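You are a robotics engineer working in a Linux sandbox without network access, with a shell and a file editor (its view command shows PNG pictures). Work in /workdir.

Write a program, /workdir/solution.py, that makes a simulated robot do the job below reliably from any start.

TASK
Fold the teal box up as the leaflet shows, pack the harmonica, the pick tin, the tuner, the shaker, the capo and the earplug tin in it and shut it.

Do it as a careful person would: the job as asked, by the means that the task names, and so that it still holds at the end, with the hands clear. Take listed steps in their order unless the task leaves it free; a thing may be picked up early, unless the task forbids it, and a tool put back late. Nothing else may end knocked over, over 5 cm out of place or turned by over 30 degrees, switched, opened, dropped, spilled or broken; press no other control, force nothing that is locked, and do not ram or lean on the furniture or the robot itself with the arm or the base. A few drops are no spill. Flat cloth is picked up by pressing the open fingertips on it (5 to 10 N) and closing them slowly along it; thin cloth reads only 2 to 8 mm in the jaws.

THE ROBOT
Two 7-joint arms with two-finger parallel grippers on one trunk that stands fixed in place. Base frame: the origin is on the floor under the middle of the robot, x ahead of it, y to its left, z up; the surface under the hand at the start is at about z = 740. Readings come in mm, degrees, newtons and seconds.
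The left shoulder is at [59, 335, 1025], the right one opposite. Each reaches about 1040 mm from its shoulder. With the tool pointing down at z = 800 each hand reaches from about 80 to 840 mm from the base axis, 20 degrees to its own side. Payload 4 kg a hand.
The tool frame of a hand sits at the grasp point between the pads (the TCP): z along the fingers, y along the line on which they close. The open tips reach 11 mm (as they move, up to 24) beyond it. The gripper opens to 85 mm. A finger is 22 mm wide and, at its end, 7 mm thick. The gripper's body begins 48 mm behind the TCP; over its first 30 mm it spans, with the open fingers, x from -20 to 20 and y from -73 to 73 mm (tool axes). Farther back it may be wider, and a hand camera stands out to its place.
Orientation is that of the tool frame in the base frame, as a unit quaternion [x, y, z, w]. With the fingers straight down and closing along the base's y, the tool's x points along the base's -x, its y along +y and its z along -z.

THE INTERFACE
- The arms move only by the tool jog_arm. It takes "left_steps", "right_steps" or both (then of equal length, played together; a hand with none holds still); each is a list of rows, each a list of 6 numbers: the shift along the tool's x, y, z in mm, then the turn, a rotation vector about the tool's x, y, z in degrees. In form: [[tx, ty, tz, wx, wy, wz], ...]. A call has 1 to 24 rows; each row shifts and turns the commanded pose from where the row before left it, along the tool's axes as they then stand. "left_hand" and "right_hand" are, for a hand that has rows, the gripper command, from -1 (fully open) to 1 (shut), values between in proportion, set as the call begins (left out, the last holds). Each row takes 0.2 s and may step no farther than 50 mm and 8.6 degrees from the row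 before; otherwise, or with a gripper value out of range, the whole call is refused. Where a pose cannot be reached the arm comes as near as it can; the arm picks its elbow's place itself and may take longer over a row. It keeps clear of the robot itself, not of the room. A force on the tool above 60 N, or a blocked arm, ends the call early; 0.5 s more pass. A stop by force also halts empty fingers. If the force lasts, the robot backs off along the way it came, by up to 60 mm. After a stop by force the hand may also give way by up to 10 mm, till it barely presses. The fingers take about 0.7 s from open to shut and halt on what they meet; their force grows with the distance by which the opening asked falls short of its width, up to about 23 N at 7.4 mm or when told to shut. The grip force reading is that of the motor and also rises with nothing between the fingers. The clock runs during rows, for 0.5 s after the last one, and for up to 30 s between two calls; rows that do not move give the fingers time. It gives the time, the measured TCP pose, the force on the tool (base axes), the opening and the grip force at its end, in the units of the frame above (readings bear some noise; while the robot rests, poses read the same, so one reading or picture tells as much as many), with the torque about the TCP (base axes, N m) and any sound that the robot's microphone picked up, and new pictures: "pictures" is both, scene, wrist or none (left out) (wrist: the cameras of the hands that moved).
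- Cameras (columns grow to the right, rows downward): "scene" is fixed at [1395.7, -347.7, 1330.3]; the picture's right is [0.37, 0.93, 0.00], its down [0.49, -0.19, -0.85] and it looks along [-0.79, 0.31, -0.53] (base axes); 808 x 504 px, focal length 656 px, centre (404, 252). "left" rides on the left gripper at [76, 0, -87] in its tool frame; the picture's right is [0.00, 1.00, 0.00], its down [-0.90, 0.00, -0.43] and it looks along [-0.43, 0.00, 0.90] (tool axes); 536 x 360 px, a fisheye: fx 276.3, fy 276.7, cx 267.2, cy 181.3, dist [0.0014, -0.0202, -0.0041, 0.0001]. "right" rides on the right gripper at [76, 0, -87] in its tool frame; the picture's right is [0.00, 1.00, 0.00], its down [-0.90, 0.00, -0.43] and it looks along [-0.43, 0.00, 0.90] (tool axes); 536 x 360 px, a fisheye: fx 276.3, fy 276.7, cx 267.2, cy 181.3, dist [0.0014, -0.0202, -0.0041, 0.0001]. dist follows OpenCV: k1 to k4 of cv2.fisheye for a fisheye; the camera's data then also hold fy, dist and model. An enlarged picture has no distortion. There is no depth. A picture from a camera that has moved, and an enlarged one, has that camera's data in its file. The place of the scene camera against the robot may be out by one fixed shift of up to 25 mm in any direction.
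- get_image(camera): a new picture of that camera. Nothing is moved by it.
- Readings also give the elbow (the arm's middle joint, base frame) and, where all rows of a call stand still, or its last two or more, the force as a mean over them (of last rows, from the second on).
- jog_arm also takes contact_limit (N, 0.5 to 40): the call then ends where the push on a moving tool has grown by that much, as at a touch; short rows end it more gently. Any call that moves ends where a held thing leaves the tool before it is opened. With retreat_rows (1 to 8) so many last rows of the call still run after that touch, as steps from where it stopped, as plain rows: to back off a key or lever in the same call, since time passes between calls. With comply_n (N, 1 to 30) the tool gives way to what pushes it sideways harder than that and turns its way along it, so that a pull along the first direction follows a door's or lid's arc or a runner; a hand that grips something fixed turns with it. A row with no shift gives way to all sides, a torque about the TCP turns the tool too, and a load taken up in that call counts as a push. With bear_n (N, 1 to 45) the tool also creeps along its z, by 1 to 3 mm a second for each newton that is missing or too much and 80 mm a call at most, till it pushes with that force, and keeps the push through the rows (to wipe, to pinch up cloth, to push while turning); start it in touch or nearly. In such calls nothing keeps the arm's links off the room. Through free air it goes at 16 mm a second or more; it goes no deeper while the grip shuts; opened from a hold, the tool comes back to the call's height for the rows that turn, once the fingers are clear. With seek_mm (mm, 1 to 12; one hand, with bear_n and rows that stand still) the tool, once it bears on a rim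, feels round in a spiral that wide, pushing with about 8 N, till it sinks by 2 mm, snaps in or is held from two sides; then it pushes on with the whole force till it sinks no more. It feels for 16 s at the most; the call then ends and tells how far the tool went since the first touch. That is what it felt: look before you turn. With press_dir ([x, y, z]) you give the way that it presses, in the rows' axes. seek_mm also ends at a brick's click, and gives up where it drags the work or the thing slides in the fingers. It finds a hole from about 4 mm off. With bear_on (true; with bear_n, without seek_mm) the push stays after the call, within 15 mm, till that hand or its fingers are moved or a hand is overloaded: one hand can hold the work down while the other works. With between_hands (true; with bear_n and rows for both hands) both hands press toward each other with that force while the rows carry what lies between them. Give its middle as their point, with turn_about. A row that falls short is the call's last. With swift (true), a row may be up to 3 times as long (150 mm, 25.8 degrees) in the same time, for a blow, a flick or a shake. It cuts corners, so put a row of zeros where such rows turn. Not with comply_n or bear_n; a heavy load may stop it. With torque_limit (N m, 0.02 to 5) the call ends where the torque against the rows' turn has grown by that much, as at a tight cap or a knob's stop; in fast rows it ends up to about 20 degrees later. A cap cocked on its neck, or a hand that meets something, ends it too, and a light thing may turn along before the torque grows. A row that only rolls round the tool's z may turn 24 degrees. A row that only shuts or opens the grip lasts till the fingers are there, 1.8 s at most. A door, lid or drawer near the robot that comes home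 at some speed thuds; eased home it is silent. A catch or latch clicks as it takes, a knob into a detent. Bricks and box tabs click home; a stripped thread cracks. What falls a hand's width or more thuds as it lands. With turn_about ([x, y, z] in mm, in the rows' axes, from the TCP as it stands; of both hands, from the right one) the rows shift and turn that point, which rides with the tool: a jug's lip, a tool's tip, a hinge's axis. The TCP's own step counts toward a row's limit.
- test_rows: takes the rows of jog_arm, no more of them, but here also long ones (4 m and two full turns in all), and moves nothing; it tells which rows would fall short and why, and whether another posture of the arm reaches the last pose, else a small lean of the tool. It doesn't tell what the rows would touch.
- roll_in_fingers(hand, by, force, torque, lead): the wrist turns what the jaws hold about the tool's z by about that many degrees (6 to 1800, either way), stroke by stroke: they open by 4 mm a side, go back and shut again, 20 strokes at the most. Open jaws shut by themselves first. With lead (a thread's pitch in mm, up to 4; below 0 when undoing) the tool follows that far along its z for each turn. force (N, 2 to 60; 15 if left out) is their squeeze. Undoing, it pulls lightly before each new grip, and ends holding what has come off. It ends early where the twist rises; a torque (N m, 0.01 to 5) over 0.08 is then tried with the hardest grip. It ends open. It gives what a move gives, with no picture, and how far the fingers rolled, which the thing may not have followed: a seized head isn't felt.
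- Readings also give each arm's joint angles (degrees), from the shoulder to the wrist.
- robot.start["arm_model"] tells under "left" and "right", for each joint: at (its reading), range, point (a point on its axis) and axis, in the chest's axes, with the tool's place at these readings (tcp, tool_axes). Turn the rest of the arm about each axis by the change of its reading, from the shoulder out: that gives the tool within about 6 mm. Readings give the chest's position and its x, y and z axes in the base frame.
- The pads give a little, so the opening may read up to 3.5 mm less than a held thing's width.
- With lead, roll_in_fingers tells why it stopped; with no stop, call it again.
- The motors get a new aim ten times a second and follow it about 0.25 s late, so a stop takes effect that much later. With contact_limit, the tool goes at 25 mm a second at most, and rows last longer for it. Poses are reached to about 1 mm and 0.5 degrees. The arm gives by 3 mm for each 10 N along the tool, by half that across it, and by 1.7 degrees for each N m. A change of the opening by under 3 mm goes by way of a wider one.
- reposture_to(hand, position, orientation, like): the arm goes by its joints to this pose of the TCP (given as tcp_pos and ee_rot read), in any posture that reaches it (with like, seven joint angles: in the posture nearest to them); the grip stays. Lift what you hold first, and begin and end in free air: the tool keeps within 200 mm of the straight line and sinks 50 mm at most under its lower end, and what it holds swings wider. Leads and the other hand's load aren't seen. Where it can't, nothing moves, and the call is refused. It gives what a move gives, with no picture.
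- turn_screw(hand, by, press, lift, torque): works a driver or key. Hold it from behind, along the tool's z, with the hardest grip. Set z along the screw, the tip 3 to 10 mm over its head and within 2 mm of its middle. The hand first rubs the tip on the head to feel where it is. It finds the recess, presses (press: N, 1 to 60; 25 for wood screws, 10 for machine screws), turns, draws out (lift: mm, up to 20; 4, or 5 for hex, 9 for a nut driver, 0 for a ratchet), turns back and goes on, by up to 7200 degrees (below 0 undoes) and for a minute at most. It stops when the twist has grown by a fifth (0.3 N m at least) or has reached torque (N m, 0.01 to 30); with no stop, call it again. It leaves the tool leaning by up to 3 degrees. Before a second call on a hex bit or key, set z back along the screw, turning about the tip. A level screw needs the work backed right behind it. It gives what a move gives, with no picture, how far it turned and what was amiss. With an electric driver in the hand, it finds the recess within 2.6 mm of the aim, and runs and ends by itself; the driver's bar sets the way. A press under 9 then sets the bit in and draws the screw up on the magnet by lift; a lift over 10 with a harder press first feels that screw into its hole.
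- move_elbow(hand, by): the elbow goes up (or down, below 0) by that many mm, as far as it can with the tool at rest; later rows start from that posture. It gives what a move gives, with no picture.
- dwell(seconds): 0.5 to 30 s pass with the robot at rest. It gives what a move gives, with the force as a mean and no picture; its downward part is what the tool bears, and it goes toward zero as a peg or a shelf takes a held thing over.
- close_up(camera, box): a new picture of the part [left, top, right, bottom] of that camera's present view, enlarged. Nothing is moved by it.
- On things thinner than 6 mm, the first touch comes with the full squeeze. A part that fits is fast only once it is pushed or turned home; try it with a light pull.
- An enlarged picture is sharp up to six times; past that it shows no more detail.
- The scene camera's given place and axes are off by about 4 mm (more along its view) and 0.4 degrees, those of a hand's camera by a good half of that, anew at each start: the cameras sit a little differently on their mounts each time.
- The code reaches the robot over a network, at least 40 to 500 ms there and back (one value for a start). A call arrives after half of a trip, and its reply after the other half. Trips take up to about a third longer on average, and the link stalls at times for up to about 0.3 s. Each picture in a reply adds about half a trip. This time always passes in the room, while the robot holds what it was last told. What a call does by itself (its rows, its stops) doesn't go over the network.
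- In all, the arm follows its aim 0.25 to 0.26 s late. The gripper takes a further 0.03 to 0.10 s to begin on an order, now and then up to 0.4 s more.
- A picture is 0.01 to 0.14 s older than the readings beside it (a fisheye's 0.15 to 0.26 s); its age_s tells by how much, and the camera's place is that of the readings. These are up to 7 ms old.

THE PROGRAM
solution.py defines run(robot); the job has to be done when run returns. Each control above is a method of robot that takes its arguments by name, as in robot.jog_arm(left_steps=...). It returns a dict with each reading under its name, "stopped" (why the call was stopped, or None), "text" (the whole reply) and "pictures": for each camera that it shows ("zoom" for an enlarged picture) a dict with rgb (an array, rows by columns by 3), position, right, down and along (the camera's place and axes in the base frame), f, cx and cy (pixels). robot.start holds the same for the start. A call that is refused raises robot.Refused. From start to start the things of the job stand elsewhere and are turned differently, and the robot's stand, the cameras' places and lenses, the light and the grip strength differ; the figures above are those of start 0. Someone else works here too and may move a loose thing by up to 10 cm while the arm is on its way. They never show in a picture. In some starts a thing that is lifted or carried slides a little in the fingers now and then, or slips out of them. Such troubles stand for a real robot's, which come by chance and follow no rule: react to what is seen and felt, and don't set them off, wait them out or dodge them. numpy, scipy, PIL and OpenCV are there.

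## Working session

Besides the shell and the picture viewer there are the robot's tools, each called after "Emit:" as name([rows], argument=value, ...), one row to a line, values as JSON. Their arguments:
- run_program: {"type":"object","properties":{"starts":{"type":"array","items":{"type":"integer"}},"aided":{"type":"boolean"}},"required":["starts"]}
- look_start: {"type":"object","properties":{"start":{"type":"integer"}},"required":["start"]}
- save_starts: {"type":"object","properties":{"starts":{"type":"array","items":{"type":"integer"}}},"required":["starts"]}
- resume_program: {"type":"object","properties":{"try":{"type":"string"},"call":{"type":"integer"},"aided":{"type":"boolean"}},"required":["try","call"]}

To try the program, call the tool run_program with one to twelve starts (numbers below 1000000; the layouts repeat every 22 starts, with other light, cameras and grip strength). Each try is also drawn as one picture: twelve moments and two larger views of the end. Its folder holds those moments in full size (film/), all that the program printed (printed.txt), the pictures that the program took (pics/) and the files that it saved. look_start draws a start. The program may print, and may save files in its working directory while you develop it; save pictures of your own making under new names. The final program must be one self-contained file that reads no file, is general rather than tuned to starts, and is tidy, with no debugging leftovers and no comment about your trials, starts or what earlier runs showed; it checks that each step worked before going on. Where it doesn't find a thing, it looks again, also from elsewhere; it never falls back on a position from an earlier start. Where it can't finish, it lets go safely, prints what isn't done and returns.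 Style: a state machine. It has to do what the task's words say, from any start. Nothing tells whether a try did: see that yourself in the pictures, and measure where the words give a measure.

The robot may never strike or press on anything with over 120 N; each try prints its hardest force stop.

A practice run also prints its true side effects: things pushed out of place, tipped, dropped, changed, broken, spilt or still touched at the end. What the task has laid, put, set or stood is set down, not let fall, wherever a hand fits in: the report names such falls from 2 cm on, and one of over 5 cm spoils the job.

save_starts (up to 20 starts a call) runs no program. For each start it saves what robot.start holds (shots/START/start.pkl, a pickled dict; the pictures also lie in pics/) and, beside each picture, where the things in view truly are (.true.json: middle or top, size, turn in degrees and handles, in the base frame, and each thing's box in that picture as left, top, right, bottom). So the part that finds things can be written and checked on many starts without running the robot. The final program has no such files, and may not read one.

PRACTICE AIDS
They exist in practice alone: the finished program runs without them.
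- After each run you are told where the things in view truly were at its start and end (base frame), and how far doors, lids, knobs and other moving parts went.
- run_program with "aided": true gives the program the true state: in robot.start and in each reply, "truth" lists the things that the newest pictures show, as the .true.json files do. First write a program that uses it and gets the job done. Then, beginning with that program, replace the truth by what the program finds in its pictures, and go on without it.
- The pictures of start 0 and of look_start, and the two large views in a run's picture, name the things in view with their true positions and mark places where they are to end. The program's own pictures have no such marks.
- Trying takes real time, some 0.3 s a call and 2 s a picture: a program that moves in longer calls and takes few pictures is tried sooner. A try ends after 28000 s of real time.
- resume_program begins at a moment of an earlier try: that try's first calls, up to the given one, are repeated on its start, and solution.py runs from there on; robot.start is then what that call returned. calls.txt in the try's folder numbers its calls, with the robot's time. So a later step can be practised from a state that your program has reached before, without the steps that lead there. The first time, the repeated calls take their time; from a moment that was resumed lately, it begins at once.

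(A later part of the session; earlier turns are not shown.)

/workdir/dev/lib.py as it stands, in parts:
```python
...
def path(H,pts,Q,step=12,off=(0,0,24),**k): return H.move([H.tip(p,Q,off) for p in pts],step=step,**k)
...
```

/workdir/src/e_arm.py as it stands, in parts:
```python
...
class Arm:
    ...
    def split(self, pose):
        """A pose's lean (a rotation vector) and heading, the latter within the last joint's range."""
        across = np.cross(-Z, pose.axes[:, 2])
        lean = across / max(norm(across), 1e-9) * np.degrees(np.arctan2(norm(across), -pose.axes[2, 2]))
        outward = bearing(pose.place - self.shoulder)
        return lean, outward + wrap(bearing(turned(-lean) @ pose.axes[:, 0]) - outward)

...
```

Emit:
run_program(starts=[22,23,27,30,31,33,35,37,38,39,40,43], aided=true)

```text
start 22: the program ran to its end; ended at 144 s after 62 calls; force stops 0; side effects: none; picture: runs/031_start22/film.png
truly, at the start (base frame, mm): teal box middle [623.0, -70.0, 741.0], turned -5.0 degrees; harmonica middle [408.0, -158.0, 750.0], turned 44.0 degrees; teal box inside top [623.0, -68.0, 743.0], turned -5.0 degrees; pick tin middle [445.0, -14.0, 748.0], turned 128.0 degrees; tuner middle [352.0, -28.0, 751.0], turned -176.0 degrees; shaker middle [1011.0, 89.0, 750.0], turned 177.0 degrees; capo middle [837.0, -44.0, 749.0], turned -37.0 degrees; earplug tin middle [849.0, 80.0, 749.0], turned 67.0 degrees; teal box left lid wing middle [531.0, 127.0, 741.0], turned to 0.0 degrees (shut 90.0, open 0.0); leaflet middle [626.0, 379.0, 873.0], turned 1.0 degrees; teal box lid flap middle [647.0, 200.0, 741.0], turned to 0.0 degrees (shut 90.0, open 0.0); teal box lid middle [640.0, 115.0, 741.0], turned to -0.0 degrees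 (shut 90.0, open 0.0); teal box left back ear middle [512.0, 35.0, 741.0], turned to 0.0 degrees (shut 90.0, open 0.0); teal box left front ear middle [495.0, -156.0, 741.0], turned to -0.0 degrees (shut 90.0, open 0.0); teal box inner wall middle [610.0, -218.0, 741.0], turned to -0.0 degrees (shut 90.0, open 0.0); teal box wall top middle [612.0, -192.0, 741.0], turned to -0.0 degrees (shut 90.0, open 0.0)
truly, at the end (base frame, mm): teal box middle [623.0, -70.0, 741.0], turned -5.0 degrees; harmonica middle [408.0, -158.0, 750.0], turned 44.0 degrees; teal box inside top [623.0, -68.0, 743.0], turned -5.0 degrees; pick tin middle [445.0, -14.0, 748.0], turned 128.0 degrees; tuner middle [352.0, -28.0, 751.0], turned -176.0 degrees; shaker middle [999.0, 95.0, 750.0], turned 177.0 degrees; capo middle [822.0, -49.0, 749.0], turned -37.0 degrees; earplug tin middle [837.0, 84.0, 749.0], turned 67.0 degrees; leaflet middle [626.0, 379.0, 873.0], turned 1.0 degrees; teal box left lid wing middle [531.0, 127.0, 741.0], turned to 0.0 degrees (shut 90.0, open 0.0); teal box left front ear middle [495.0, -156.0, 741.0], turned to -0.0 degrees (shut 90.0, open 0.0); teal box left back ear middle [512.0, 35.0, 741.0], turned to 0.0 degrees (shut 90.0, open 0.0); teal box inner wall middle [610.0, -218.0, 741.0], turned to -0.0 degrees (shut 90.0, open 0.0); teal box lid flap middle [647.0, 200.0, 741.0], turned to 0.0 degrees (shut 90.0, open 0.0); teal box wall top middle [612.0, -192.0, 741.0], turned to -0.0 degrees (shut 90.0, open 0.0); teal box lid middle [640.0, 115.0, 741.0], turned to -0.0 degrees (shut 90.0, open 0.0)
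truly, parts that move: teal box left lid wing turns from 90 (shut) to 0 (open) degrees: 0 at the start, 0 to 0 on the way, 0 at the end; teal box lid flap turns from 90 (shut) to 0 (open) degrees: 0 at the start, 0 to 0 on the way, 0 at the end; teal box lid turns from 90 (shut) to 0 (open) degrees: -0 at the start, -0 to -0 on the way, -0 at the end; teal box left back ear turns from 90 (shut) to 0 (open) degrees: 0 at the start, 0 to 0 on the way, 0 at the end; teal box left front ear turns from 90 (shut) to 0 (open) degrees: -0 at the start, -0 to -0 on the way, -0 at the end; teal box inner wall turns from 90 (shut) to 0 (open) degrees: -0 at the start, -0 to -0 on the way, -0 at the end; teal box wall top turns from 90 (shut) to 0 (open) degrees: -0 at the start, -0 to -0 on the way, -0 at the end; teal box back wall turns from 90 (shut) to 0 (open) degrees: -0 at the start, -0 to -0 on the way, -0 at the end

start 23: the program ran to its end; ended at 149 s after 62 calls; force stops 0; side effects: none; picture: runs/031_start23/film.png
truly, at the start (base frame, mm): teal box middle [617.0, -77.0, 741.0], turned 16.0 degrees; harmonica middle [399.0, -117.0, 750.0], turned -92.0 degrees; teal box inside top [616.0, -76.0, 743.0], turned 16.0 degrees; pick tin middle [334.0, 37.0, 748.0], turned -93.0 degrees; tuner middle [303.0, -76.0, 751.0], turned 130.0 degrees; shaker middle [836.0, 160.0, 750.0], turned -3.0 degrees; capo middle [866.0, -57.0, 749.0], turned 6.0 degrees; earplug tin middle [1002.0, -76.0, 749.0], turned -109.0 degrees; teal box left front ear middle [528.0, -204.0, 741.0], turned to -0.0 degrees (shut 90.0, open 0.0); teal box lid flap middle [542.0, 183.0, 741.0], turned to 0.0 degrees (shut 90.0, open 0.0); teal box left side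 middle [501.0, -110.0, 741.0], turned to 0.0 degrees (shut 90.0, open 0.0); teal box lid middle [566.0, 101.0, 741.0], turned to -0.0 degrees (shut 90.0, open 0.0); teal box left lid wing middle [459.0, 73.0, 741.0], turned to 0.0 degrees (shut 90.0, open 0.0); leaflet middle [621.0, 375.0, 873.0], turned -1.0 degrees; teal box front wall middle [643.0, -169.0, 741.0], turned to -0.0 degrees (shut 90.0, open 0.0); teal box wall top middle [650.0, -195.0, 741.0], turned to -0.0 degrees (shut 90.0, open 0.0)
truly, at the end (base frame, mm): teal box middle [617.0, -77.0, 741.0], turned 16.0 degrees; harmonica middle [399.0, -117.0, 750.0], turned -92.0 degrees; teal box inside top [616.0, -76.0, 743.0], turned 16.0 degrees; pick tin middle [334.0, 37.0, 748.0], turned -93.0 degrees; tuner middle [303.0, -76.0, 751.0], turned 130.0 degrees; shaker middle [822.0, 164.0, 750.0], turned -3.0 degrees; capo middle [850.0, -63.0, 749.0], turned 5.0 degrees; earplug tin middle [991.0, -80.0, 749.0], turned -110.0 degrees; leaflet middle [621.0, 375.0, 873.0], turned -1.0 degrees; teal box lid flap middle [542.0, 183.0, 741.0], turned to 0.0 degrees (shut 90.0, open 0.0); teal box left lid wing middle [459.0, 73.0, 741.0], turned to 0.0 degrees (shut 90.0, open 0.0); teal box left front ear middle [528.0, -204.0, 741.0], turned to -0.0 degrees (shut 90.0, open 0.0); teal box lid middle [566.0, 101.0, 741.0], turned to -0.0 degrees (shut 90.0, open 0.0); teal box left side middle [501.0, -110.0, 741.0], turned to 0.0 degrees (shut 90.0, open 0.0); teal box left back ear middle [475.0, -19.0, 741.0], turned to 0.0 degrees (shut 90.0, open 0.0); teal box inner wall middle [657.0, -220.0, 741.0], turned to -0.0 degrees (shut 90.0, open 0.0)
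truly, parts that move: teal box left front ear turns from 90 (shut) to 0 (open) degrees: -0 at the start, -0 to -0 on the way, -0 at the end; teal box lid flap turns from 90 (shut) to 0 (open) degrees: 0 at the start, 0 to 0 on the way, 0 at the end; teal box left side turns from 90 (shut) to 0 (open) degrees: 0 at the start, 0 to 0 on the way, 0 at the end; teal box lid turns from 90 (shut) to 0 (open) degrees: -0 at the start, -0 to -0 on the way, -0 at the end; teal box left lid wing turns from 90 (shut) to 0 (open) degrees: 0 at the start, 0 to 0 on the way, 0 at the end; teal box front wall turns from 90 (shut) to 0 (open) degrees: -0 at the start, -0 to -0 on the way, -0 at the end; teal box wall top turns from 90 (shut) to 0 (open) degrees: -0 at the start, -0 to -0 on the way, -0 at the end; teal box right lid wing turns from 90 (shut) to 0 (open) degrees: 0 at the start, 0 to 0 on the way, 0 at the end

start 27: the program ran to its end; ended at 119 s after 56 calls; force stops 0; side effects: none; picture: runs/031_start27/film.png
truly, at the start (base frame, mm): teal box middle [481.0, -39.0, 741.0], turned -53.0 degrees; harmonica middle [269.0, -86.0, 750.0], turned -62.0 degrees; teal box inside top [482.0, -38.0, 743.0], turned -53.0 degrees; pick tin middle [326.0, -198.0, 748.0], turned -167.0 degrees; tuner middle [316.0, 141.0, 751.0], turned -57.0 degrees; shaker middle [799.0, -87.0, 750.0], turned 137.0 degrees; capo middle [683.0, -137.0, 749.0], turned -161.0 degrees; earplug tin middle [917.0, -102.0, 749.0], turned 89.0 degrees; teal box left lid wing middle [566.0, 162.0, 741.0], turned to 0.0 degrees (shut 90.0, open 0.0); teal box left back ear middle [485.0, 114.0, 741.0], turned to 0.0 degrees (shut 90.0, open 0.0); teal box lid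 middle [629.0, 73.0, 741.0], turned to 0.0 degrees (shut 90.0, open 0.0); teal box back wall middle [557.0, 18.0, 741.0], turned to -0.0 degrees (shut 90.0, open 0.0); teal box left side middle [409.0, 57.0, 741.0], turned to 0.0 degrees (shut 90.0, open 0.0); leaflet middle [614.0, 381.0, 873.0], turned 1.0 degrees; teal box lid flap middle [698.0, 124.0, 741.0], turned to 0.0 degrees (shut 90.0, open 0.0); teal box right front ear middle [475.0, -193.0, 741.0], turned to -0.0 degrees (shut 90.0, open 0.0)
truly, at the end (base frame, mm): teal box middle [481.0, -39.0, 741.0], turned -53.0 degrees; harmonica middle [269.0, -86.0, 750.0], turned -62.0 degrees; teal box inside top [482.0, -38.0, 743.0], turned -53.0 degrees; pick tin middle [326.0, -198.0, 748.0], turned -167.0 degrees; tuner middle [316.0, 141.0, 751.0], turned -57.0 degrees; shaker middle [786.0, -91.0, 750.0], turned 136.0 degrees; capo middle [683.0, -137.0, 749.0], turned -161.0 degrees; earplug tin middle [903.0, -105.0, 749.0], turned 63.0 degrees; teal box right front ear middle [475.0, -193.0, 741.0], turned to -0.0 degrees (shut 90.0, open 0.0); teal box left back ear middle [485.0, 114.0, 741.0], turned to 0.0 degrees (shut 90.0, open 0.0); leaflet middle [614.0, 381.0, 873.0], turned 1.0 degrees; teal box left side middle [409.0, 57.0, 741.0], turned to 0.0 degrees (shut 90.0, open 0.0); teal box left lid wing middle [566.0, 162.0, 741.0], turned to 0.0 degrees (shut 90.0, open 0.0); teal box inner wall middle [362.0, -128.0, 741.0], turned to 0.0 degrees (shut 90.0, open 0.0); teal box wall top middle [383.0, -112.0, 741.0], turned to -0.0 degrees (shut 90.0, open 0.0); teal box left front ear middle [331.0, -1.0, 741.0], turned to -0.0 degrees (shut 90.0, open 0.0)
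truly, parts that move: teal box left lid wing turns from 90 (shut) to 0 (open) degrees: 0 at the start, 0 to 0 on the way, 0 at the end; teal box left back ear turns from 90 (shut) to 0 (open) degrees: 0 at the start, 0 to 0 on the way, 0 at the end; teal box lid turns from 90 (shut) to 0 (open) degrees: 0 at the start, 0 to 0 on the way, 0 at the end; teal box back wall turns from 90 (shut) to 0 (open) degrees: -0 at the start, -0 to -0 on the way, -0 at the end; teal box left side turns from 90 (shut) to 0 (open) degrees: 0 at the start, 0 to 0 on the way, 0 at the end; teal box lid flap turns from 90 (shut) to 0 (open) degrees: 0 at the start, 0 to 0 on the way, 0 at the end; teal box right front ear turns from 90 (shut) to 0 (open) degrees: -0 at the start, -0 to -0 on the way, -0 at the end; teal box right lid wing turns from 90 (shut) to 0 (open) degrees: 0 at the start, 0 to 0 on the way, 0 at the end

start 30: the program ran to its end; ended at 136 s after 62 calls; force stops 0; side effects: none; picture: runs/031_start30/film.png
truly, at the start (base frame, mm): teal box middle [574.0, -91.0, 741.0], turned -18.0 degrees; harmonica middle [367.0, -168.0, 750.0], turned -131.0 degrees; teal box inside top [575.0, -89.0, 743.0], turned -18.0 degrees; pick tin middle [331.0, 21.0, 748.0], turned 178.0 degrees; tuner middle [339.0, -59.0, 751.0], turned -21.0 degrees; shaker middle [904.0, -4.0, 750.0], turned -134.0 degrees; capo middle [854.0, -122.0, 749.0], turned 100.0 degrees; earplug tin middle [878.0, 97.0, 749.0], turned 167.0 degrees; teal box left lid wing middle [526.0, 122.0, 741.0], turned to 0.0 degrees (shut 90.0, open 0.0); teal box left back ear middle [488.0, 36.0, 741.0], turned to 0.0 degrees (shut 90.0, open 0.0); teal box inner wall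 middle [529.0, -233.0, 741.0], turned to -0.0 degrees (shut 90.0, open 0.0); teal box wall top middle [537.0, -207.0, 741.0], turned to -0.0 degrees (shut 90.0, open 0.0); teal box front wall middle [545.0, -182.0, 741.0], turned to -0.0 degrees (shut 90.0, open 0.0); teal box left front ear middle [430.0, -147.0, 741.0], turned to -0.0 degrees (shut 90.0, open 0.0); leaflet middle [581.0, 374.0, 873.0], turned -3.0 degrees; teal box left side middle [459.0, -55.0, 741.0], turned to 0.0 degrees (shut 90.0, open 0.0)
truly, at the end (base frame, mm): teal box middle [574.0, -91.0, 741.0], turned -18.0 degrees; harmonica middle [367.0, -168.0, 750.0], turned -131.0 degrees; teal box inside top [575.0, -89.0, 743.0], turned -18.0 degrees; pick tin middle [331.0, 21.0, 748.0], turned 178.0 degrees; tuner middle [339.0, -59.0, 751.0], turned -21.0 degrees; shaker middle [890.0, -9.0, 750.0], turned -134.0 degrees; capo middle [852.0, -121.0, 749.0], turned 100.0 degrees; earplug tin middle [863.0, 102.0, 749.0], turned 167.0 degrees; leaflet middle [581.0, 374.0, 873.0], turned -3.0 degrees; teal box inner wall middle [529.0, -233.0, 741.0], turned to -0.0 degrees (shut 90.0, open 0.0); teal box wall top middle [537.0, -207.0, 741.0], turned to -0.0 degrees (shut 90.0, open 0.0); teal box left lid wing middle [526.0, 122.0, 741.0], turned to 0.0 degrees (shut 90.0, open 0.0); teal box left front ear middle [430.0, -147.0, 741.0], turned to -0.0 degrees (shut 90.0, open 0.0); teal box front wall middle [545.0, -182.0, 741.0], turned to -0.0 degrees (shut 90.0, open 0.0); teal box left back ear middle [488.0, 36.0, 741.0], turned to 0.0 degrees (shut 90.0, open 0.0); teal box lid flap middle [656.0, 167.0, 741.0], turned to 0.0 degrees (shut 90.0, open 0.0)
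truly, parts that move: teal box left lid wing turns from 90 (shut) to 0 (open) degrees: 0 at the start, 0 to 0 on the way, 0 at the end; teal box left back ear turns from 90 (shut) to 0 (open) degrees: 0 at the start, 0 to 0 on the way, 0 at the end; teal box inner wall turns from 90 (shut) to 0 (open) degrees: -0 at the start, -0 to -0 on the way, -0 at the end; teal box wall top turns from 90 (shut) to 0 (open) degrees: -0 at the start, -0 to -0 on the way, -0 at the end; teal box front wall turns from 90 (shut) to 0 (open) degrees: -0 at the start, -0 to -0 on the way, -0 at the end; teal box left front ear turns from 90 (shut) to 0 (open) degrees: -0 at the start, -0 to -0 on the way, -0 at the end; teal box left side turns from 90 (shut) to 0 (open) degrees: 0 at the start, 0 to 0 on the way, 0 at the end; teal box lid turns from 90 (shut) to 0 (open) degrees: -0 at the start, -0 to -0 on the way, -0 at the end

start 31: the program ran to its end; ended at 126 s after 62 calls; force stops 0; side effects: none; picture: runs/031_start31/film.png
truly, at the start (base frame, mm): teal box middle [634.0, -8.0, 741.0], turned 1.0 degrees; harmonica middle [405.0, 108.0, 750.0], turned 157.0 degrees; teal box inside top [634.0, -6.0, 743.0], turned 1.0 degrees; pick tin middle [439.0, -142.0, 748.0], turned 175.0 degrees; tuner middle [335.0, -130.0, 751.0], turned -45.0 degrees; shaker middle [923.0, 49.0, 750.0], turned 156.0 degrees; capo middle [880.0, -73.0, 749.0], turned 141.0 degrees; earplug tin middle [943.0, -146.0, 749.0], turned 5.0 degrees; teal box left lid wing middle [521.0, 178.0, 741.0], turned to 0.0 degrees (shut 90.0, open 0.0); teal box left back ear middle [512.0, 84.0, 741.0], turned to 0.0 degrees (shut 90.0, open 0.0); teal box left front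 ear middle [516.0, -108.0, 741.0], turned to -0.0 degrees (shut 90.0, open 0.0); leaflet middle [583.0, 393.0, 873.0], turned -1.0 degrees; teal box inner wall middle [638.0, -157.0, 741.0], turned to 0.0 degrees (shut 90.0, open 0.0); teal box left side middle [514.0, -11.0, 741.0], turned to 0.0 degrees (shut 90.0, open 0.0); teal box wall top middle [637.0, -130.0, 741.0], turned to -0.0 degrees (shut 90.0, open 0.0); teal box lid middle [630.0, 177.0, 741.0], turned to -0.0 degrees (shut 90.0, open 0.0)
truly, at the end (base frame, mm): teal box middle [634.0, -8.0, 741.0], turned 1.0 degrees; harmonica middle [405.0, 108.0, 750.0], turned 157.0 degrees; teal box inside top [634.0, -6.0, 743.0], turned 1.0 degrees; pick tin middle [439.0, -142.0, 748.0], turned 175.0 degrees; tuner middle [335.0, -130.0, 751.0], turned -45.0 degrees; shaker middle [910.0, 53.0, 750.0], turned 156.0 degrees; capo middle [866.0, -78.0, 749.0], turned 141.0 degrees; earplug tin middle [931.0, -148.0, 749.0], turned 4.0 degrees; leaflet middle [583.0, 393.0, 873.0], turned -1.0 degrees; teal box left lid wing middle [521.0, 178.0, 741.0], turned to 0.0 degrees (shut 90.0, open 0.0); teal box left back ear middle [512.0, 84.0, 741.0], turned to 0.0 degrees (shut 90.0, open 0.0); teal box lid flap middle [628.0, 263.0, 741.0], turned to 0.0 degrees (shut 90.0, open 0.0); teal box lid middle [630.0, 177.0, 741.0], turned to -0.0 degrees (shut 90.0, open 0.0); teal box left front ear middle [516.0, -108.0, 741.0], turned to -0.0 degrees (shut 90.0, open 0.0); teal box left side middle [514.0, -11.0, 741.0], turned to 0.0 degrees (shut 90.0, open 0.0); teal box back wall middle [632.0, 87.0, 741.0], turned to -0.0 degrees (shut 90.0, open 0.0)
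truly, parts that move: teal box left lid wing turns from 90 (shut) to 0 (open) degrees: 0 at the start, 0 to 0 on the way, 0 at the end; teal box left back ear turns from 90 (shut) to 0 (open) degrees: 0 at the start, 0 to 0 on the way, 0 at the end; teal box left front ear turns from 90 (shut) to 0 (open) degrees: -0 at the start, -0 to -0 on the way, -0 at the end; teal box inner wall turns from 90 (shut) to 0 (open) degrees: 0 at the start, 0 to 0 on the way, 0 at the end; teal box left side turns from 90 (shut) to 0 (open) degrees: 0 at the start, 0 to 0 on the way, 0 at the end; teal box wall top turns from 90 (shut) to 0 (open) degrees: -0 at the start, -0 to -0 on the way, -0 at the end; teal box lid turns from 90 (shut) to 0 (open) degrees: -0 at the start, -0 to -0 on the way, -0 at the end; teal box back wall turns from 90 (shut) to 0 (open) degrees: -0 at the start, -0 to -0 on the way, -0 at the end

start 33: the program ran to its end; ended at 125 s after 62 calls; force stops 0; side effects: none; picture: runs/031_start33/film.png
truly, at the start (base frame, mm): teal box middle [632.0, 52.0, 741.0], turned 3.0 degrees; harmonica middle [325.0, 12.0, 750.0], turned -35.0 degrees; teal box inside top [632.0, 54.0, 743.0], turned 3.0 degrees; pick tin middle [320.0, 129.0, 748.0], turned 162.0 degrees; tuner middle [428.0, 175.0, 751.0], turned -66.0 degrees; shaker middle [989.0, 7.0, 750.0], turned -178.0 degrees; capo middle [815.0, 147.0, 749.0], turned -59.0 degrees; earplug tin middle [905.0, -47.0, 749.0], turned -176.0 degrees; teal box left lid wing middle [512.0, 234.0, 741.0], turned to 0.0 degrees (shut 90.0, open 0.0); teal box left back ear middle [507.0, 140.0, 741.0], turned to 0.0 degrees (shut 90.0, open 0.0); teal box lid middle [621.0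, 237.0, 741.0], turned to -0.0 degrees (shut 90.0, open 0.0); teal box back wall middle [626.0, 147.0, 741.0], turned to -0.0 degrees (shut 90.0, open 0.0); teal box lid flap middle [617.0, 322.0, 741.0], turned to 0.0 degrees (shut 90.0, open 0.0); teal box left side middle [512.0, 45.0, 741.0], turned to 0.0 degrees (shut 90.0, open 0.0); leaflet middle [592.0, 480.0, 873.0], turned 5.0 degrees; teal box left front ear middle [517.0, -52.0, 741.0], turned to -0.0 degrees (shut 90.0, open 0.0)
truly, at the end (base frame, mm): teal box middle [632.0, 52.0, 741.0], turned 3.0 degrees; harmonica middle [325.0, 12.0, 750.0], turned -35.0 degrees; teal box inside top [632.0, 54.0, 743.0], turned 3.0 degrees; pick tin middle [320.0, 129.0, 748.0], turned 162.0 degrees; tuner middle [399.0, 131.0, 751.0], turned -68.0 degrees; shaker middle [976.0, 13.0, 750.0], turned -178.0 degrees; capo middle [801.0, 150.0, 749.0], turned -59.0 degrees; earplug tin middle [891.0, -51.0, 749.0], turned -176.0 degrees; teal box left lid wing middle [512.0, 234.0, 741.0], turned to 0.0 degrees (shut 90.0, open 0.0); teal box left back ear middle [507.0, 140.0, 741.0], turned to 0.0 degrees (shut 90.0, open 0.0); teal box left side middle [512.0, 45.0, 741.0], turned to 0.0 degrees (shut 90.0, open 0.0); teal box lid middle [621.0, 237.0, 741.0], turned to -0.0 degrees (shut 90.0, open 0.0); leaflet middle [592.0, 480.0, 873.0], turned 5.0 degrees; teal box lid flap middle [617.0, 322.0, 741.0], turned to 0.0 degrees (shut 90.0, open 0.0); teal box back wall middle [626.0, 147.0, 741.0], turned to -0.0 degrees (shut 90.0, open 0.0); teal box left front ear middle [517.0, -52.0, 741.0], turned to -0.0 degrees (shut 90.0, open 0.0)
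truly, parts that move: teal box left lid wing turns from 90 (shut) to 0 (open) degrees: 0 at the start, 0 to 0 on the way, 0 at the end; teal box left back ear turns from 90 (shut) to 0 (open) degrees: 0 at the start, 0 to 0 on the way, 0 at the end; teal box lid turns from 90 (shut) to 0 (open) degrees: -0 at the start, -0 to -0 on the way, -0 at the end; teal box back wall turns from 90 (shut) to 0 (open) degrees: -0 at the start, -0 to -0 on the way, -0 at the end; teal box lid flap turns from 90 (shut) to 0 (open) degrees: 0 at the start, 0 to 0 on the way, 0 at the end; teal box left side turns from 90 (shut) to 0 (open) degrees: 0 at the start, 0 to 0 on the way, 0 at the end; teal box left front ear turns from 90 (shut) to 0 (open) degrees: -0 at the start, -0 to -0 on the way, -0 at the end; teal box right lid wing turns from 90 (shut) to 0 (open) degrees: 0 at the start, 0 to 0 on the way, 0 at the end

start 35: the program ran to its end; ended at 82 s after 32 calls; force stops 0; side effects: none; picture: runs/031_start35/film.png
truly, at the start (base frame, mm): teal box middle [622.0, 21.0, 741.0], turned 4.0 degrees; harmonica middle [346.0, 84.0, 750.0], turned 119.0 degrees; teal box inside top [622.0, 23.0, 743.0], turned 4.0 degrees; pick tin middle [312.0, -47.0, 748.0], turned -67.0 degrees; tuner middle [318.0, 294.0, 751.0], turned -128.0 degrees; shaker middle [839.0, -38.0, 750.0], turned -62.0 degrees; capo middle [749.0, 335.0, 749.0], turned 26.0 degrees; earplug tin middle [941.0, 105.0, 749.0], turned -74.0 degrees; leaflet middle [622.0, 479.0, 873.0], turned 1.0 degrees; teal box lid flap middle [602.0, 291.0, 741.0], turned to 0.0 degrees (shut 90.0, open 0.0); teal box left lid wing middle [498.0, 201.0, 741.0], turned to 0.0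 degrees (shut 90.0, open 0.0); teal box lid middle [608.0, 206.0, 741.0], turned to -0.0 degrees (shut 90.0, open 0.0); teal box left front ear middle [509.0, -85.0, 741.0], turned to -0.0 degrees (shut 90.0, open 0.0); teal box inner wall middle [633.0, -127.0, 741.0], turned to -0.0 degrees (shut 90.0, open 0.0); teal box wall top middle [631.0, -101.0, 741.0], turned to -0.0 degrees (shut 90.0, open 0.0); teal box front wall middle [629.0, -74.0, 741.0], turned to -0.0 degrees (shut 90.0, open 0.0)
truly, at the end (base frame, mm): teal box middle [622.0, 21.0, 741.0], turned 4.0 degrees; harmonica middle [346.0, 84.0, 750.0], turned 119.0 degrees; teal box inside top [622.0, 23.0, 743.0], turned 4.0 degrees; pick tin middle [312.0, -47.0, 748.0], turned -67.0 degrees; tuner middle [318.0, 294.0, 751.0], turned -128.0 degrees; shaker middle [839.0, -38.0, 750.0], turned -62.0 degrees; capo middle [749.0, 335.0, 749.0], turned 26.0 degrees; earplug tin middle [941.0, 105.0, 749.0], turned -74.0 degrees; teal box left lid wing middle [498.0, 201.0, 741.0], turned to 0.0 degrees (shut 90.0, open 0.0); teal box left back ear middle [495.0, 107.0, 741.0], turned to 0.0 degrees (shut 90.0, open 0.0); teal box left side middle [502.0, 12.0, 741.0], turned to 0.0 degrees (shut 90.0, open 0.0); teal box lid middle [608.0, 206.0, 741.0], turned to -0.0 degrees (shut 90.0, open 0.0); teal box back wall middle [615.0, 116.0, 741.0], turned to -0.0 degrees (shut 90.0, open 0.0); teal box lid flap middle [602.0, 291.0, 741.0], turned to 0.0 degrees (shut 90.0, open 0.0); teal box left front ear middle [509.0, -85.0, 741.0], turned to -0.0 degrees (shut 90.0, open 0.0); leaflet middle [622.0, 479.0, 873.0], turned 1.0 degrees
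truly, parts that move: teal box lid flap turns from 90 (shut) to 0 (open) degrees: 0 at the start, 0 to 0 on the way, 0 at the end; teal box left lid wing turns from 90 (shut) to 0 (open) degrees: 0 at the start, 0 to 0 on the way, 0 at the end; teal box lid turns from 90 (shut) to 0 (open) degrees: -0 at the start, -0 to -0 on the way, -0 at the end; teal box left front ear turns from 90 (shut) to 0 (open) degrees: -0 at the start, -0 to -0 on the way, -0 at the end; teal box inner wall turns from 90 (shut) to 0 (open) degrees: -0 at the start, -0 to -0 on the way, -0 at the end; teal box wall top turns from 90 (shut) to 0 (open) degrees: -0 at the start, -0 to -0 on the way, -0 at the end; teal box front wall turns from 90 (shut) to 0 (open) degrees: -0 at the start, -0 to -0 on the way, -0 at the end; teal box right lid wing turns from 90 (shut) to 0 (open) degrees: 0 at the start, 0 to 0 on the way, 0 at the end
ERR Failed('the right hand did not get where it should (it fell short)') hand out of reach, approached as far as the arm can: row 15 (row 15: the arm would meet the other arm; short by 26.0 mm and 2.0 degrees)
right joints allow a turn about the tool's z of: [120.0, -30.0]
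chest position: [0.0, -0.1, 1024.9]
chest axes: [[1.0, 0.0, 0.0], [0.0, 1.0, 0.0], [0.0, 0.0, 1.0]]

start 37: the program ran to its end; ended at 136 s after 56 calls; force stops 0; side effects: none; picture: runs/031_start37/film.png
truly, at the start (base frame, mm): teal box middle [597.0, -31.0, 741.0], turned 1.0 degrees; harmonica middle [401.0, -110.0, 750.0], turned -147.0 degrees; teal box inside top [597.0, -29.0, 743.0], turned 1.0 degrees; pick tin middle [403.0, 183.0, 748.0], turned 57.0 degrees; tuner middle [309.0, 62.0, 751.0], turned 46.0 degrees; shaker middle [915.0, -162.0, 750.0], turned -36.0 degrees; capo middle [785.0, -151.0, 749.0], turned -84.0 degrees; earplug tin middle [841.0, 172.0, 749.0], turned 46.0 degrees; leaflet middle [636.0, 386.0, 873.0], turned 0.0 degrees; teal box left front ear middle [478.0, -130.0, 741.0], turned to -0.0 degrees (shut 90.0, open 0.0); teal box inner wall middle [599.0, -180.0, 741.0], turned to 0.0 degrees (shut 90.0, open 0.0); teal box wall top middle [598.0, -153.0, 741.0], turned to -0.0 degrees (shut 90.0, open 0.0); teal box left lid wing middle [485.0, 156.0, 741.0], turned to 0.0 degrees (shut 90.0, open 0.0); teal box lid flap middle [594.0, 240.0, 741.0], turned to 0.0 degrees (shut 90.0, open 0.0); teal box front wall middle [598.0, -126.0, 741.0], turned to -0.0 degrees (shut 90.0, open 0.0); teal box lid middle [595.0, 154.0, 741.0], turned to -0.0 degrees (shut 90.0, open 0.0)
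truly, at the end (base frame, mm): teal box middle [597.0, -31.0, 741.0], turned 1.0 degrees; harmonica middle [401.0, -110.0, 750.0], turned -147.0 degrees; teal box inside top [597.0, -29.0, 743.0], turned 1.0 degrees; pick tin middle [403.0, 183.0, 748.0], turned 57.0 degrees; tuner middle [309.0, 62.0, 751.0], turned 46.0 degrees; shaker middle [899.0, -165.0, 750.0], turned -36.0 degrees; capo middle [785.0, -151.0, 749.0], turned -84.0 degrees; earplug tin middle [778.0, 225.0, 749.0], turned 44.0 degrees; teal box left lid wing middle [485.0, 156.0, 741.0], turned to 0.0 degrees (shut 90.0, open 0.0); leaflet middle [636.0, 386.0, 873.0], turned 0.0 degrees; teal box left back ear middle [476.0, 62.0, 741.0], turned to 0.0 degrees (shut 90.0, open 0.0); teal box lid flap middle [594.0, 240.0, 741.0], turned to 0.0 degrees (shut 90.0, open 0.0); teal box lid middle [595.0, 154.0, 741.0], turned to -0.0 degrees (shut 90.0, open 0.0); teal box left front ear middle [478.0, -130.0, 741.0], turned to -0.0 degrees (shut 90.0, open 0.0); teal box inner wall middle [599.0, -180.0, 741.0], turned to 0.0 degrees (shut 90.0, open 0.0); teal box back wall middle [596.0, 64.0, 741.0], turned to -0.0 degrees (shut 90.0, open 0.0)
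truly, parts that move: teal box left front ear turns from 90 (shut) to 0 (open) degrees: -0 at the start, -0 to -0 on the way, -0 at the end; teal box inner wall turns from 90 (shut) to 0 (open) degrees: 0 at the start, 0 to 0 on the way, 0 at the end; teal box wall top turns from 90 (shut) to 0 (open) degrees: -0 at the start, -0 to -0 on the way, -0 at the end; teal box left lid wing turns from 90 (shut) to 0 (open) degrees: 0 at the start, 0 to 0 on the way, 0 at the end; teal box lid flap turns from 90 (shut) to 0 (open) degrees: 0 at the start, 0 to 0 on the way, 0 at the end; teal box front wall turns from 90 (shut) to 0 (open) degrees: -0 at the start, -0 to -0 on the way, -0 at the end; teal box lid turns from 90 (shut) to 0 (open) degrees: -0 at the start, -0 to -0 on the way, -0 at the end; teal box left back ear turns from 90 (shut) to 0 (open) degrees: 0 at the start, 0 to 0 on the way, 0 at the end

start 38: the program ran to its end; ended at 134 s after 62 calls; force stops 0; side effects: none; picture: runs/031_start38/film.png
truly, at the start (base frame, mm): teal box middle [643.0, -226.0, 741.0], turned -10.0 degrees; harmonica middle [444.0, -102.0, 750.0], turned -113.0 degrees; teal box inside top [643.0, -224.0, 743.0], turned -10.0 degrees; pick tin middle [488.0, 27.0, 748.0], turned -172.0 degrees; tuner middle [372.0, 3.0, 751.0], turned -56.0 degrees; shaker middle [839.0, -527.0, 750.0], turned -47.0 degrees; capo middle [929.0, -343.0, 749.0], turned 60.0 degrees; earplug tin middle [884.0, -156.0, 749.0], turned 106.0 degrees; teal box inner wall middle [618.0, -372.0, 741.0], turned to 0.0 degrees (shut 90.0, open 0.0); teal box left front ear middle [508.0, -301.0, 741.0], turned to -0.0 degrees (shut 90.0, open 0.0); teal box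 wall top middle [622.0, -346.0, 741.0], turned to -0.0 degrees (shut 90.0, open 0.0); teal box front wall middle [627.0, -320.0, 741.0], turned to -0.0 degrees (shut 90.0, open 0.0); teal box left side middle [525.0, -205.0, 741.0], turned to 0.0 degrees (shut 90.0, open 0.0); teal box right front ear middle [745.0, -342.0, 741.0], turned to -0.0 degrees (shut 90.0, open 0.0); teal box left lid wing middle [567.0, -22.0, 741.0], turned to 0.0 degrees (shut 90.0, open 0.0); teal box left back ear middle [541.0, -112.0, 741.0], turned to 0.0 degrees (shut 90.0, open 0.0)
truly, at the end (base frame, mm): teal box middle [643.0, -226.0, 741.0], turned -10.0 degrees; harmonica middle [444.0, -102.0, 750.0], turned -113.0 degrees; teal box inside top [643.0, -224.0, 743.0], turned -10.0 degrees; pick tin middle [488.0, 27.0, 748.0], turned -172.0 degrees; tuner middle [372.0, 3.0, 751.0], turned -56.0 degrees; shaker middle [825.0, -524.0, 750.0], turned -47.0 degrees; capo middle [914.0, -343.0, 749.0], turned 60.0 degrees; earplug tin middle [872.0, -158.0, 749.0], turned 106.0 degrees; teal box left front ear middle [508.0, -301.0, 741.0], turned to -0.0 degrees (shut 90.0, open 0.0); teal box inner wall middle [618.0, -372.0, 741.0], turned to 0.0 degrees (shut 90.0, open 0.0); teal box left side middle [525.0, -205.0, 741.0], turned to 0.0 degrees (shut 90.0, open 0.0); teal box wall top middle [622.0, -346.0, 741.0], turned to -0.0 degrees (shut 90.0, open 0.0); teal box front wall middle [627.0, -320.0, 741.0], turned to -0.0 degrees (shut 90.0, open 0.0); teal box left back ear middle [541.0, -112.0, 741.0], turned to 0.0 degrees (shut 90.0, open 0.0); teal box left lid wing middle [567.0, -22.0, 741.0], turned to 0.0 degrees (shut 90.0, open 0.0)
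truly, parts that move: teal box inner wall turns from 90 (shut) to 0 (open) degrees: 0 at the start, 0 to 0 on the way, 0 at the end; teal box left front ear turns from 90 (shut) to 0 (open) degrees: -0 at the start, -0 to -0 on the way, -0 at the end; teal box wall top turns from 90 (shut) to 0 (open) degrees: -0 at the start, -0 to -0 on the way, -0 at the end; teal box front wall turns from 90 (shut) to 0 (open) degrees: -0 at the start, -0 to -0 on the way, -0 at the end; teal box left side turns from 90 (shut) to 0 (open) degrees: 0 at the start, 0 to 0 on the way, 0 at the end; teal box right front ear turns from 90 (shut) to 0 (open) degrees: -0 at the start, -0 to -0 on the way, -0 at the end; teal box left lid wing turns from 90 (shut) to 0 (open) degrees: 0 at the start, 0 to 0 on the way, 0 at the end; teal box left back ear turns from 90 (shut) to 0 (open) degrees: 0 at the start, 0 to 0 on the way, 0 at the end

start 39: the program ran to its end; ended at 141 s after 62 calls; force stops 0; side effects: none; picture: runs/031_start39/film.png
truly, at the start (base frame, mm): teal box middle [605.0, -15.0, 741.0], turned -12.0 degrees; harmonica middle [389.0, -132.0, 750.0], turned 62.0 degrees; teal box inside top [605.0, -13.0, 743.0], turned -12.0 degrees; pick tin middle [310.0, -48.0, 748.0], turned 1.0 degrees; tuner middle [384.0, 137.0, 751.0], turned -14.0 degrees; shaker middle [972.0, 161.0, 750.0], turned -118.0 degrees; capo middle [883.0, 173.0, 749.0], turned 72.0 degrees; earplug tin middle [870.0, -5.0, 749.0], turned 19.0 degrees; teal box left lid wing middle [537.0, 192.0, 741.0], turned to 0.0 degrees (shut 90.0, open 0.0); leaflet middle [624.0, 378.0, 873.0], turned -1.0 degrees; teal box left back ear middle [507.0, 103.0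, 741.0], turned to 0.0 degrees (shut 90.0, open 0.0); teal box lid middle [644.0, 166.0, 741.0], turned to -0.0 degrees (shut 90.0, open 0.0); teal box left front ear middle [467.0, -85.0, 741.0], turned to -0.0 degrees (shut 90.0, open 0.0); teal box back wall middle [625.0, 78.0, 741.0], turned to -0.0 degrees (shut 90.0, open 0.0); teal box lid flap middle [662.0, 250.0, 741.0], turned to 0.0 degrees (shut 90.0, open 0.0); teal box left side middle [487.0, 10.0, 741.0], turned to 0.0 degrees (shut 90.0, open 0.0)
truly, at the end (base frame, mm): teal box middle [605.0, -15.0, 741.0], turned -12.0 degrees; harmonica middle [389.0, -132.0, 750.0], turned 62.0 degrees; teal box inside top [605.0, -13.0, 743.0], turned -12.0 degrees; pick tin middle [310.0, -48.0, 748.0], turned 1.0 degrees; tuner middle [384.0, 137.0, 751.0], turned -14.0 degrees; shaker middle [942.0, 119.0, 750.0], turned -122.0 degrees; capo middle [882.0, 172.0, 749.0], turned 72.0 degrees; earplug tin middle [859.0, -11.0, 749.0], turned 19.0 degrees; teal box left lid wing middle [537.0, 192.0, 741.0], turned to 0.0 degrees (shut 90.0, open 0.0); leaflet middle [624.0, 378.0, 873.0], turned -1.0 degrees; teal box left back ear middle [507.0, 103.0, 741.0], turned to 0.0 degrees (shut 90.0, open 0.0); teal box left side middle [487.0, 10.0, 741.0], turned to 0.0 degrees (shut 90.0, open 0.0); teal box inner wall middle [573.0, -160.0, 741.0], turned to 0.0 degrees (shut 90.0, open 0.0); teal box lid middle [644.0, 166.0, 741.0], turned to -0.0 degrees (shut 90.0, open 0.0); teal box lid flap middle [662.0, 250.0, 741.0], turned to 0.0 degrees (shut 90.0, open 0.0); teal box left front ear middle [467.0, -85.0, 741.0], turned to -0.0 degrees (shut 90.0, open 0.0)
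truly, parts that move: teal box left lid wing turns from 90 (shut) to 0 (open) degrees: 0 at the start, 0 to 0 on the way, 0 at the end; teal box left back ear turns from 90 (shut) to 0 (open) degrees: 0 at the start, 0 to 0 on the way, 0 at the end; teal box lid turns from 90 (shut) to 0 (open) degrees: -0 at the start, -0 to -0 on the way, -0 at the end; teal box left front ear turns from 90 (shut) to 0 (open) degrees: -0 at the start, -0 to -0 on the way, -0 at the end; teal box back wall turns from 90 (shut) to 0 (open) degrees: -0 at the start, -0 to -0 on the way, -0 at the end; teal box lid flap turns from 90 (shut) to 0 (open) degrees: 0 at the start, 0 to 0 on the way, 0 at the end; teal box left side turns from 90 (shut) to 0 (open) degrees: 0 at the start, 0 to 0 on the way, 0 at the end; teal box right lid wing turns from 90 (shut) to 0 (open) degrees: 0 at the start, 0 to 0 on the way, 0 at the end

start 40: the program ran to its end; ended at 119 s after 56 calls; force stops 0; side effects: none; picture: runs/031_start40/film.png
truly, at the start (base frame, mm): teal box middle [557.0, -62.0, 741.0], turned -3.0 degrees; harmonica middle [372.0, -41.0, 750.0], turned -104.0 degrees; teal box inside top [558.0, -60.0, 743.0], turned -3.0 degrees; pick tin middle [318.0, 99.0, 748.0], turned 35.0 degrees; tuner middle [295.0, -132.0, 751.0], turned 33.0 degrees; shaker middle [763.0, -49.0, 750.0], turned 158.0 degrees; capo middle [811.0, 105.0, 749.0], turned -2.0 degrees; earplug tin middle [945.0, -66.0, 749.0], turned -115.0 degrees; leaflet middle [573.0, 376.0, 873.0], turned 0.0 degrees; teal box inner wall middle [549.0, -210.0, 741.0], turned to -0.0 degrees (shut 90.0, open 0.0); teal box wall top middle [551.0, -184.0, 741.0], turned to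 -0.0 degrees (shut 90.0, open 0.0); teal box front wall middle [552.0, -157.0, 741.0], turned to -0.0 degrees (shut 90.0, open 0.0); teal box left front ear middle [432.0, -153.0, 741.0], turned to -0.0 degrees (shut 90.0, open 0.0); teal box lid flap middle [572.0, 208.0, 741.0], turned to 0.0 degrees (shut 90.0, open 0.0); teal box left lid wing middle [458.0, 132.0, 741.0], turned to 0.0 degrees (shut 90.0, open 0.0); teal box lid middle [568.0, 123.0, 741.0], turned to -0.0 degrees (shut 90.0, open 0.0)
truly, at the end (base frame, mm): teal box middle [557.0, -62.0, 741.0], turned -3.0 degrees; harmonica middle [372.0, -41.0, 750.0], turned -104.0 degrees; teal box inside top [558.0, -60.0, 743.0], turned -3.0 degrees; pick tin middle [318.0, 99.0, 748.0], turned 35.0 degrees; tuner middle [295.0, -132.0, 751.0], turned 33.0 degrees; shaker middle [763.0, -49.0, 750.0], turned 158.0 degrees; capo middle [797.0, 109.0, 749.0], turned -1.0 degrees; earplug tin middle [933.0, -68.0, 749.0], turned -115.0 degrees; leaflet middle [573.0, 376.0, 873.0], turned 0.0 degrees; teal box left lid wing middle [458.0, 132.0, 741.0], turned to 0.0 degrees (shut 90.0, open 0.0); teal box left front ear middle [432.0, -153.0, 741.0], turned to -0.0 degrees (shut 90.0, open 0.0); teal box inner wall middle [549.0, -210.0, 741.0], turned to -0.0 degrees (shut 90.0, open 0.0); teal box lid flap middle [572.0, 208.0, 741.0], turned to 0.0 degrees (shut 90.0, open 0.0); teal box left back ear middle [443.0, 39.0, 741.0], turned to 0.0 degrees (shut 90.0, open 0.0); teal box wall top middle [551.0, -184.0, 741.0], turned to -0.0 degrees (shut 90.0, open 0.0); teal box lid middle [568.0, 123.0, 741.0], turned to -0.0 degrees (shut 90.0, open 0.0)
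truly, parts that move: teal box inner wall turns from 90 (shut) to 0 (open) degrees: -0 at the start, -0 to -0 on the way, -0 at the end; teal box wall top turns from 90 (shut) to 0 (open) degrees: -0 at the start, -0 to -0 on the way, -0 at the end; teal box front wall turns from 90 (shut) to 0 (open) degrees: -0 at the start, -0 to -0 on the way, -0 at the end; teal box left front ear turns from 90 (shut) to 0 (open) degrees: -0 at the start, -0 to -0 on the way, -0 at the end; teal box lid flap turns from 90 (shut) to 0 (open) degrees: 0 at the start, 0 to 0 on the way, 0 at the end; teal box left lid wing turns from 90 (shut) to 0 (open) degrees: 0 at the start, 0 to 0 on the way, 0 at the end; teal box lid turns from 90 (shut) to 0 (open) degrees: -0 at the start, -0 to -0 on the way, -0 at the end; teal box left back ear turns from 90 (shut) to 0 (open) degrees: 0 at the start, 0 to 0 on the way, 0 at the end

start 43: the program ran to its end; ended at 135 s after 62 calls; force stops 0; side effects: none; picture: runs/031_start43/film.png
truly, at the start (base frame, mm): teal box middle [596.0, -74.0, 741.0], turned -2.0 degrees; harmonica middle [404.0, -174.0, 750.0], turned -13.0 degrees; teal box inside top [597.0, -72.0, 743.0], turned -2.0 degrees; pick tin middle [406.0, -12.0, 748.0], turned 119.0 degrees; tuner middle [304.0, -135.0, 751.0], turned -66.0 degrees; shaker middle [856.0, -95.0, 750.0], turned -12.0 degrees; capo middle [809.0, 38.0, 749.0], turned 106.0 degrees; earplug tin middle [892.0, 62.0, 749.0], turned 32.0 degrees; teal box left front ear middle [473.0, -167.0, 741.0], turned to -0.0 degrees (shut 90.0, open 0.0); teal box inner wall middle [590.0, -223.0, 741.0], turned to -0.0 degrees (shut 90.0, open 0.0); teal box wall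 top middle [592.0, -196.0, 741.0], turned to -0.0 degrees (shut 90.0, open 0.0); teal box front wall middle [593.0, -169.0, 741.0], turned to -0.0 degrees (shut 90.0, open 0.0); teal box left lid wing middle [494.0, 118.0, 741.0], turned to 0.0 degrees (shut 90.0, open 0.0); teal box left side middle [476.0, -69.0, 741.0], turned to 0.0 degrees (shut 90.0, open 0.0); teal box left back ear middle [480.0, 25.0, 741.0], turned to 0.0 degrees (shut 90.0, open 0.0); teal box lid middle [604.0, 111.0, 741.0], turned to -0.0 degrees (shut 90.0, open 0.0)
truly, at the end (base frame, mm): teal box middle [596.0, -74.0, 741.0], turned -2.0 degrees; harmonica middle [404.0, -174.0, 750.0], turned -13.0 degrees; teal box inside top [597.0, -72.0, 743.0], turned -2.0 degrees; pick tin middle [406.0, -12.0, 748.0], turned 119.0 degrees; tuner middle [304.0, -135.0, 751.0], turned -66.0 degrees; shaker middle [840.0, -99.0, 750.0], turned -12.0 degrees; capo middle [797.0, 42.0, 749.0], turned 106.0 degrees; earplug tin middle [879.0, 67.0, 749.0], turned 32.0 degrees; leaflet middle [570.0, 391.0, 873.0], turned -2.0 degrees; teal box left lid wing middle [494.0, 118.0, 741.0], turned to 0.0 degrees (shut 90.0, open 0.0); teal box left front ear middle [473.0, -167.0, 741.0], turned to -0.0 degrees (shut 90.0, open 0.0); teal box inner wall middle [590.0, -223.0, 741.0], turned to -0.0 degrees (shut 90.0, open 0.0); teal box lid flap middle [607.0, 196.0, 741.0], turned to 0.0 degrees (shut 90.0, open 0.0); teal box left back ear middle [480.0, 25.0, 741.0], turned to 0.0 degrees (shut 90.0, open 0.0); teal box wall top middle [592.0, -196.0, 741.0], turned to -0.0 degrees (shut 90.0, open 0.0); teal box lid middle [604.0, 111.0, 741.0], turned to -0.0 degrees (shut 90.0, open 0.0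)
truly, parts that move: teal box left front ear turns from 90 (shut) to 0 (open) degrees: -0 at the start, -0 to -0 on the way, -0 at the end; teal box inner wall turns from 90 (shut) to 0 (open) degrees: -0 at the start, -0 to -0 on the way, -0 at the end; teal box wall top turns from 90 (shut) to 0 (open) degrees: -0 at the start, -0 to -0 on the way, -0 at the end; teal box front wall turns from 90 (shut) to 0 (open) degrees: -0 at the start, -0 to -0 on the way, -0 at the end; teal box left lid wing turns from 90 (shut) to 0 (open) degrees: 0 at the start, 0 to 0 on the way, 0 at the end; teal box left side turns from 90 (shut) to 0 (open) degrees: 0 at the start, 0 to 0 on the way, 0 at the end; teal box left back ear turns from 90 (shut) to 0 (open) degrees: 0 at the start, 0 to 0 on the way, 0 at the end; teal box lid turns from 90 (shut) to 0 (open) degrees: -0 at the start, -0 to -0 on the way, -0 at the end
```

```bash
cd /workdir
cat runs/031_start30/log.txt runs/031_start39/log.txt; cat > dev/data.py <<'EOF'
import pickle,glob,cv2,numpy as np
def load(run='031'):
    return {int(d.split('start')[1]):pickle.load(open(d+'/data.pkl','rb')) for d in sorted(glob.glob(f'/workdir/runs/{run}_*'))}
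def mont(ims,c,path='/workdir/pics/m.png',k=1):
    ims=[cv2.resize(i,None,fx=k,fy=k,interpolation=cv2.INTER_AREA) for i in ims]
    h=max(i.shape[0] for i in ims);w=max(i.shape[1] for i in ims)
    ims=[cv2.copyMakeBorder(i,0,h-i.shape[0],0,w-i.shape[1],0) for i in ims]
    while len(ims)%c: ims.append(ims[0]*0)
    cv2.imwrite(path,np.vstack([np.hstack(ims[i:i+c]) for i in range(0,len(ims),c)])[:,:,::-1])
EOF
python3 - <<'EOF'
import sys;sys.path.insert(0,'/workdir/dev')
from data import *
D=load()
ims=[]
for s in (22,38,37):
    ims+=[D[s][i][2]['rgb'] for i in (3,6,8)]
ims+=[D[22][i][2]['rgb'] for i in (13,16,18)]
mont(ims,3,k=.9);print({k:v for k,v in D[22][3][2].items() if k!='rgb'})
EOF
```

```text
[45.3, 5.3, 21.0, 86.6, 2.3, 79.6, -24.6] [92.1, -304.8, 1442.6]
[39.9, 5.3, 14.9, 86.5, 3.0, 79.4, -25.3] [97.1, 306.4, 1444.8]
shaker 45 press [ 1.5 -0.1  5.6] [-0.   3.   2.7]
shaker drag [-14.   -5.5   0. ] [ 1.6 -0.3  5.3] [0.9 3.9 2.8]
shaker moved [-14.  -5.   0.] 0.0
capo 30 press [1.3 0.3 6. ] [ 0.7 -0.8  0.3]
capo drag [-14.5  -3.9   0. ] [-0.2  0.2  3. ] [-0.8 -0.6 -2.4]
capo moved [-2.  1.  0.] 0.0
earplug tin 35 press [ 1.5 -0.7  4.7] [-0.5 -0.2  1.4]
earplug tin drag [-14.4   4.2   0. ] [ 1.3 -0.6  4.8] [0.  0.3 1.4]
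earplug tin moved [-15.   5.   0.] 0.0
[43.6, 5.1, 19.0, 86.8, 2.7, 79.2, -25.2] [94.0, -307.4, 1442.7]
[40.9, 5.3, 16.0, 86.5, 2.9, 79.4, -25.3] [92.9, 308.9, 1443.3]
shaker 50 press [-1.  -0.2  0.5] [ -1.5   3.9 -15.3]
shaker drag [-14.7   2.8   0. ] [2.  0.2 3.9] [ -2.3   4.  -17.6]
shaker moved [-30. -42.   0.] -4.0
capo 30 press [-1.5  0.9  5.8] [0.6 1.8 0.4]
capo drag [-14.7   2.9   0. ] [-0.5  0.4  3.4] [-0.2  2.5 -3.1]
capo moved [-1. -1.  0.] 0.0
earplug tin 35 press [-0.8 -0.3  6. ] [-0.4 -0.7  1.2]
earplug tin drag [-13.9  -5.7   0. ] [1.  0.2 4.7] [ 0.6 -0.4  1.1]
earplug tin moved [-11.  -6.   0.] 0.0
{'position': array([ 489.6, -170.1, 1227.7]), 'right': array([-3.3e-03, -1.0e+00, -9.0e-04]), 'down': array([-0.9636,  0.0029,  0.2673]), 'along': array([-0.2673,  0.0018, -0.9637]), 'f': 276.3, 'cx': 267.2, 'cy': 181.3, 'fy': 276.7, 'dist': array([ 0.0014, -0.0202, -0.0041,  0.0001]), 'model': 'fisheye', 'age_s': 0.229}
```

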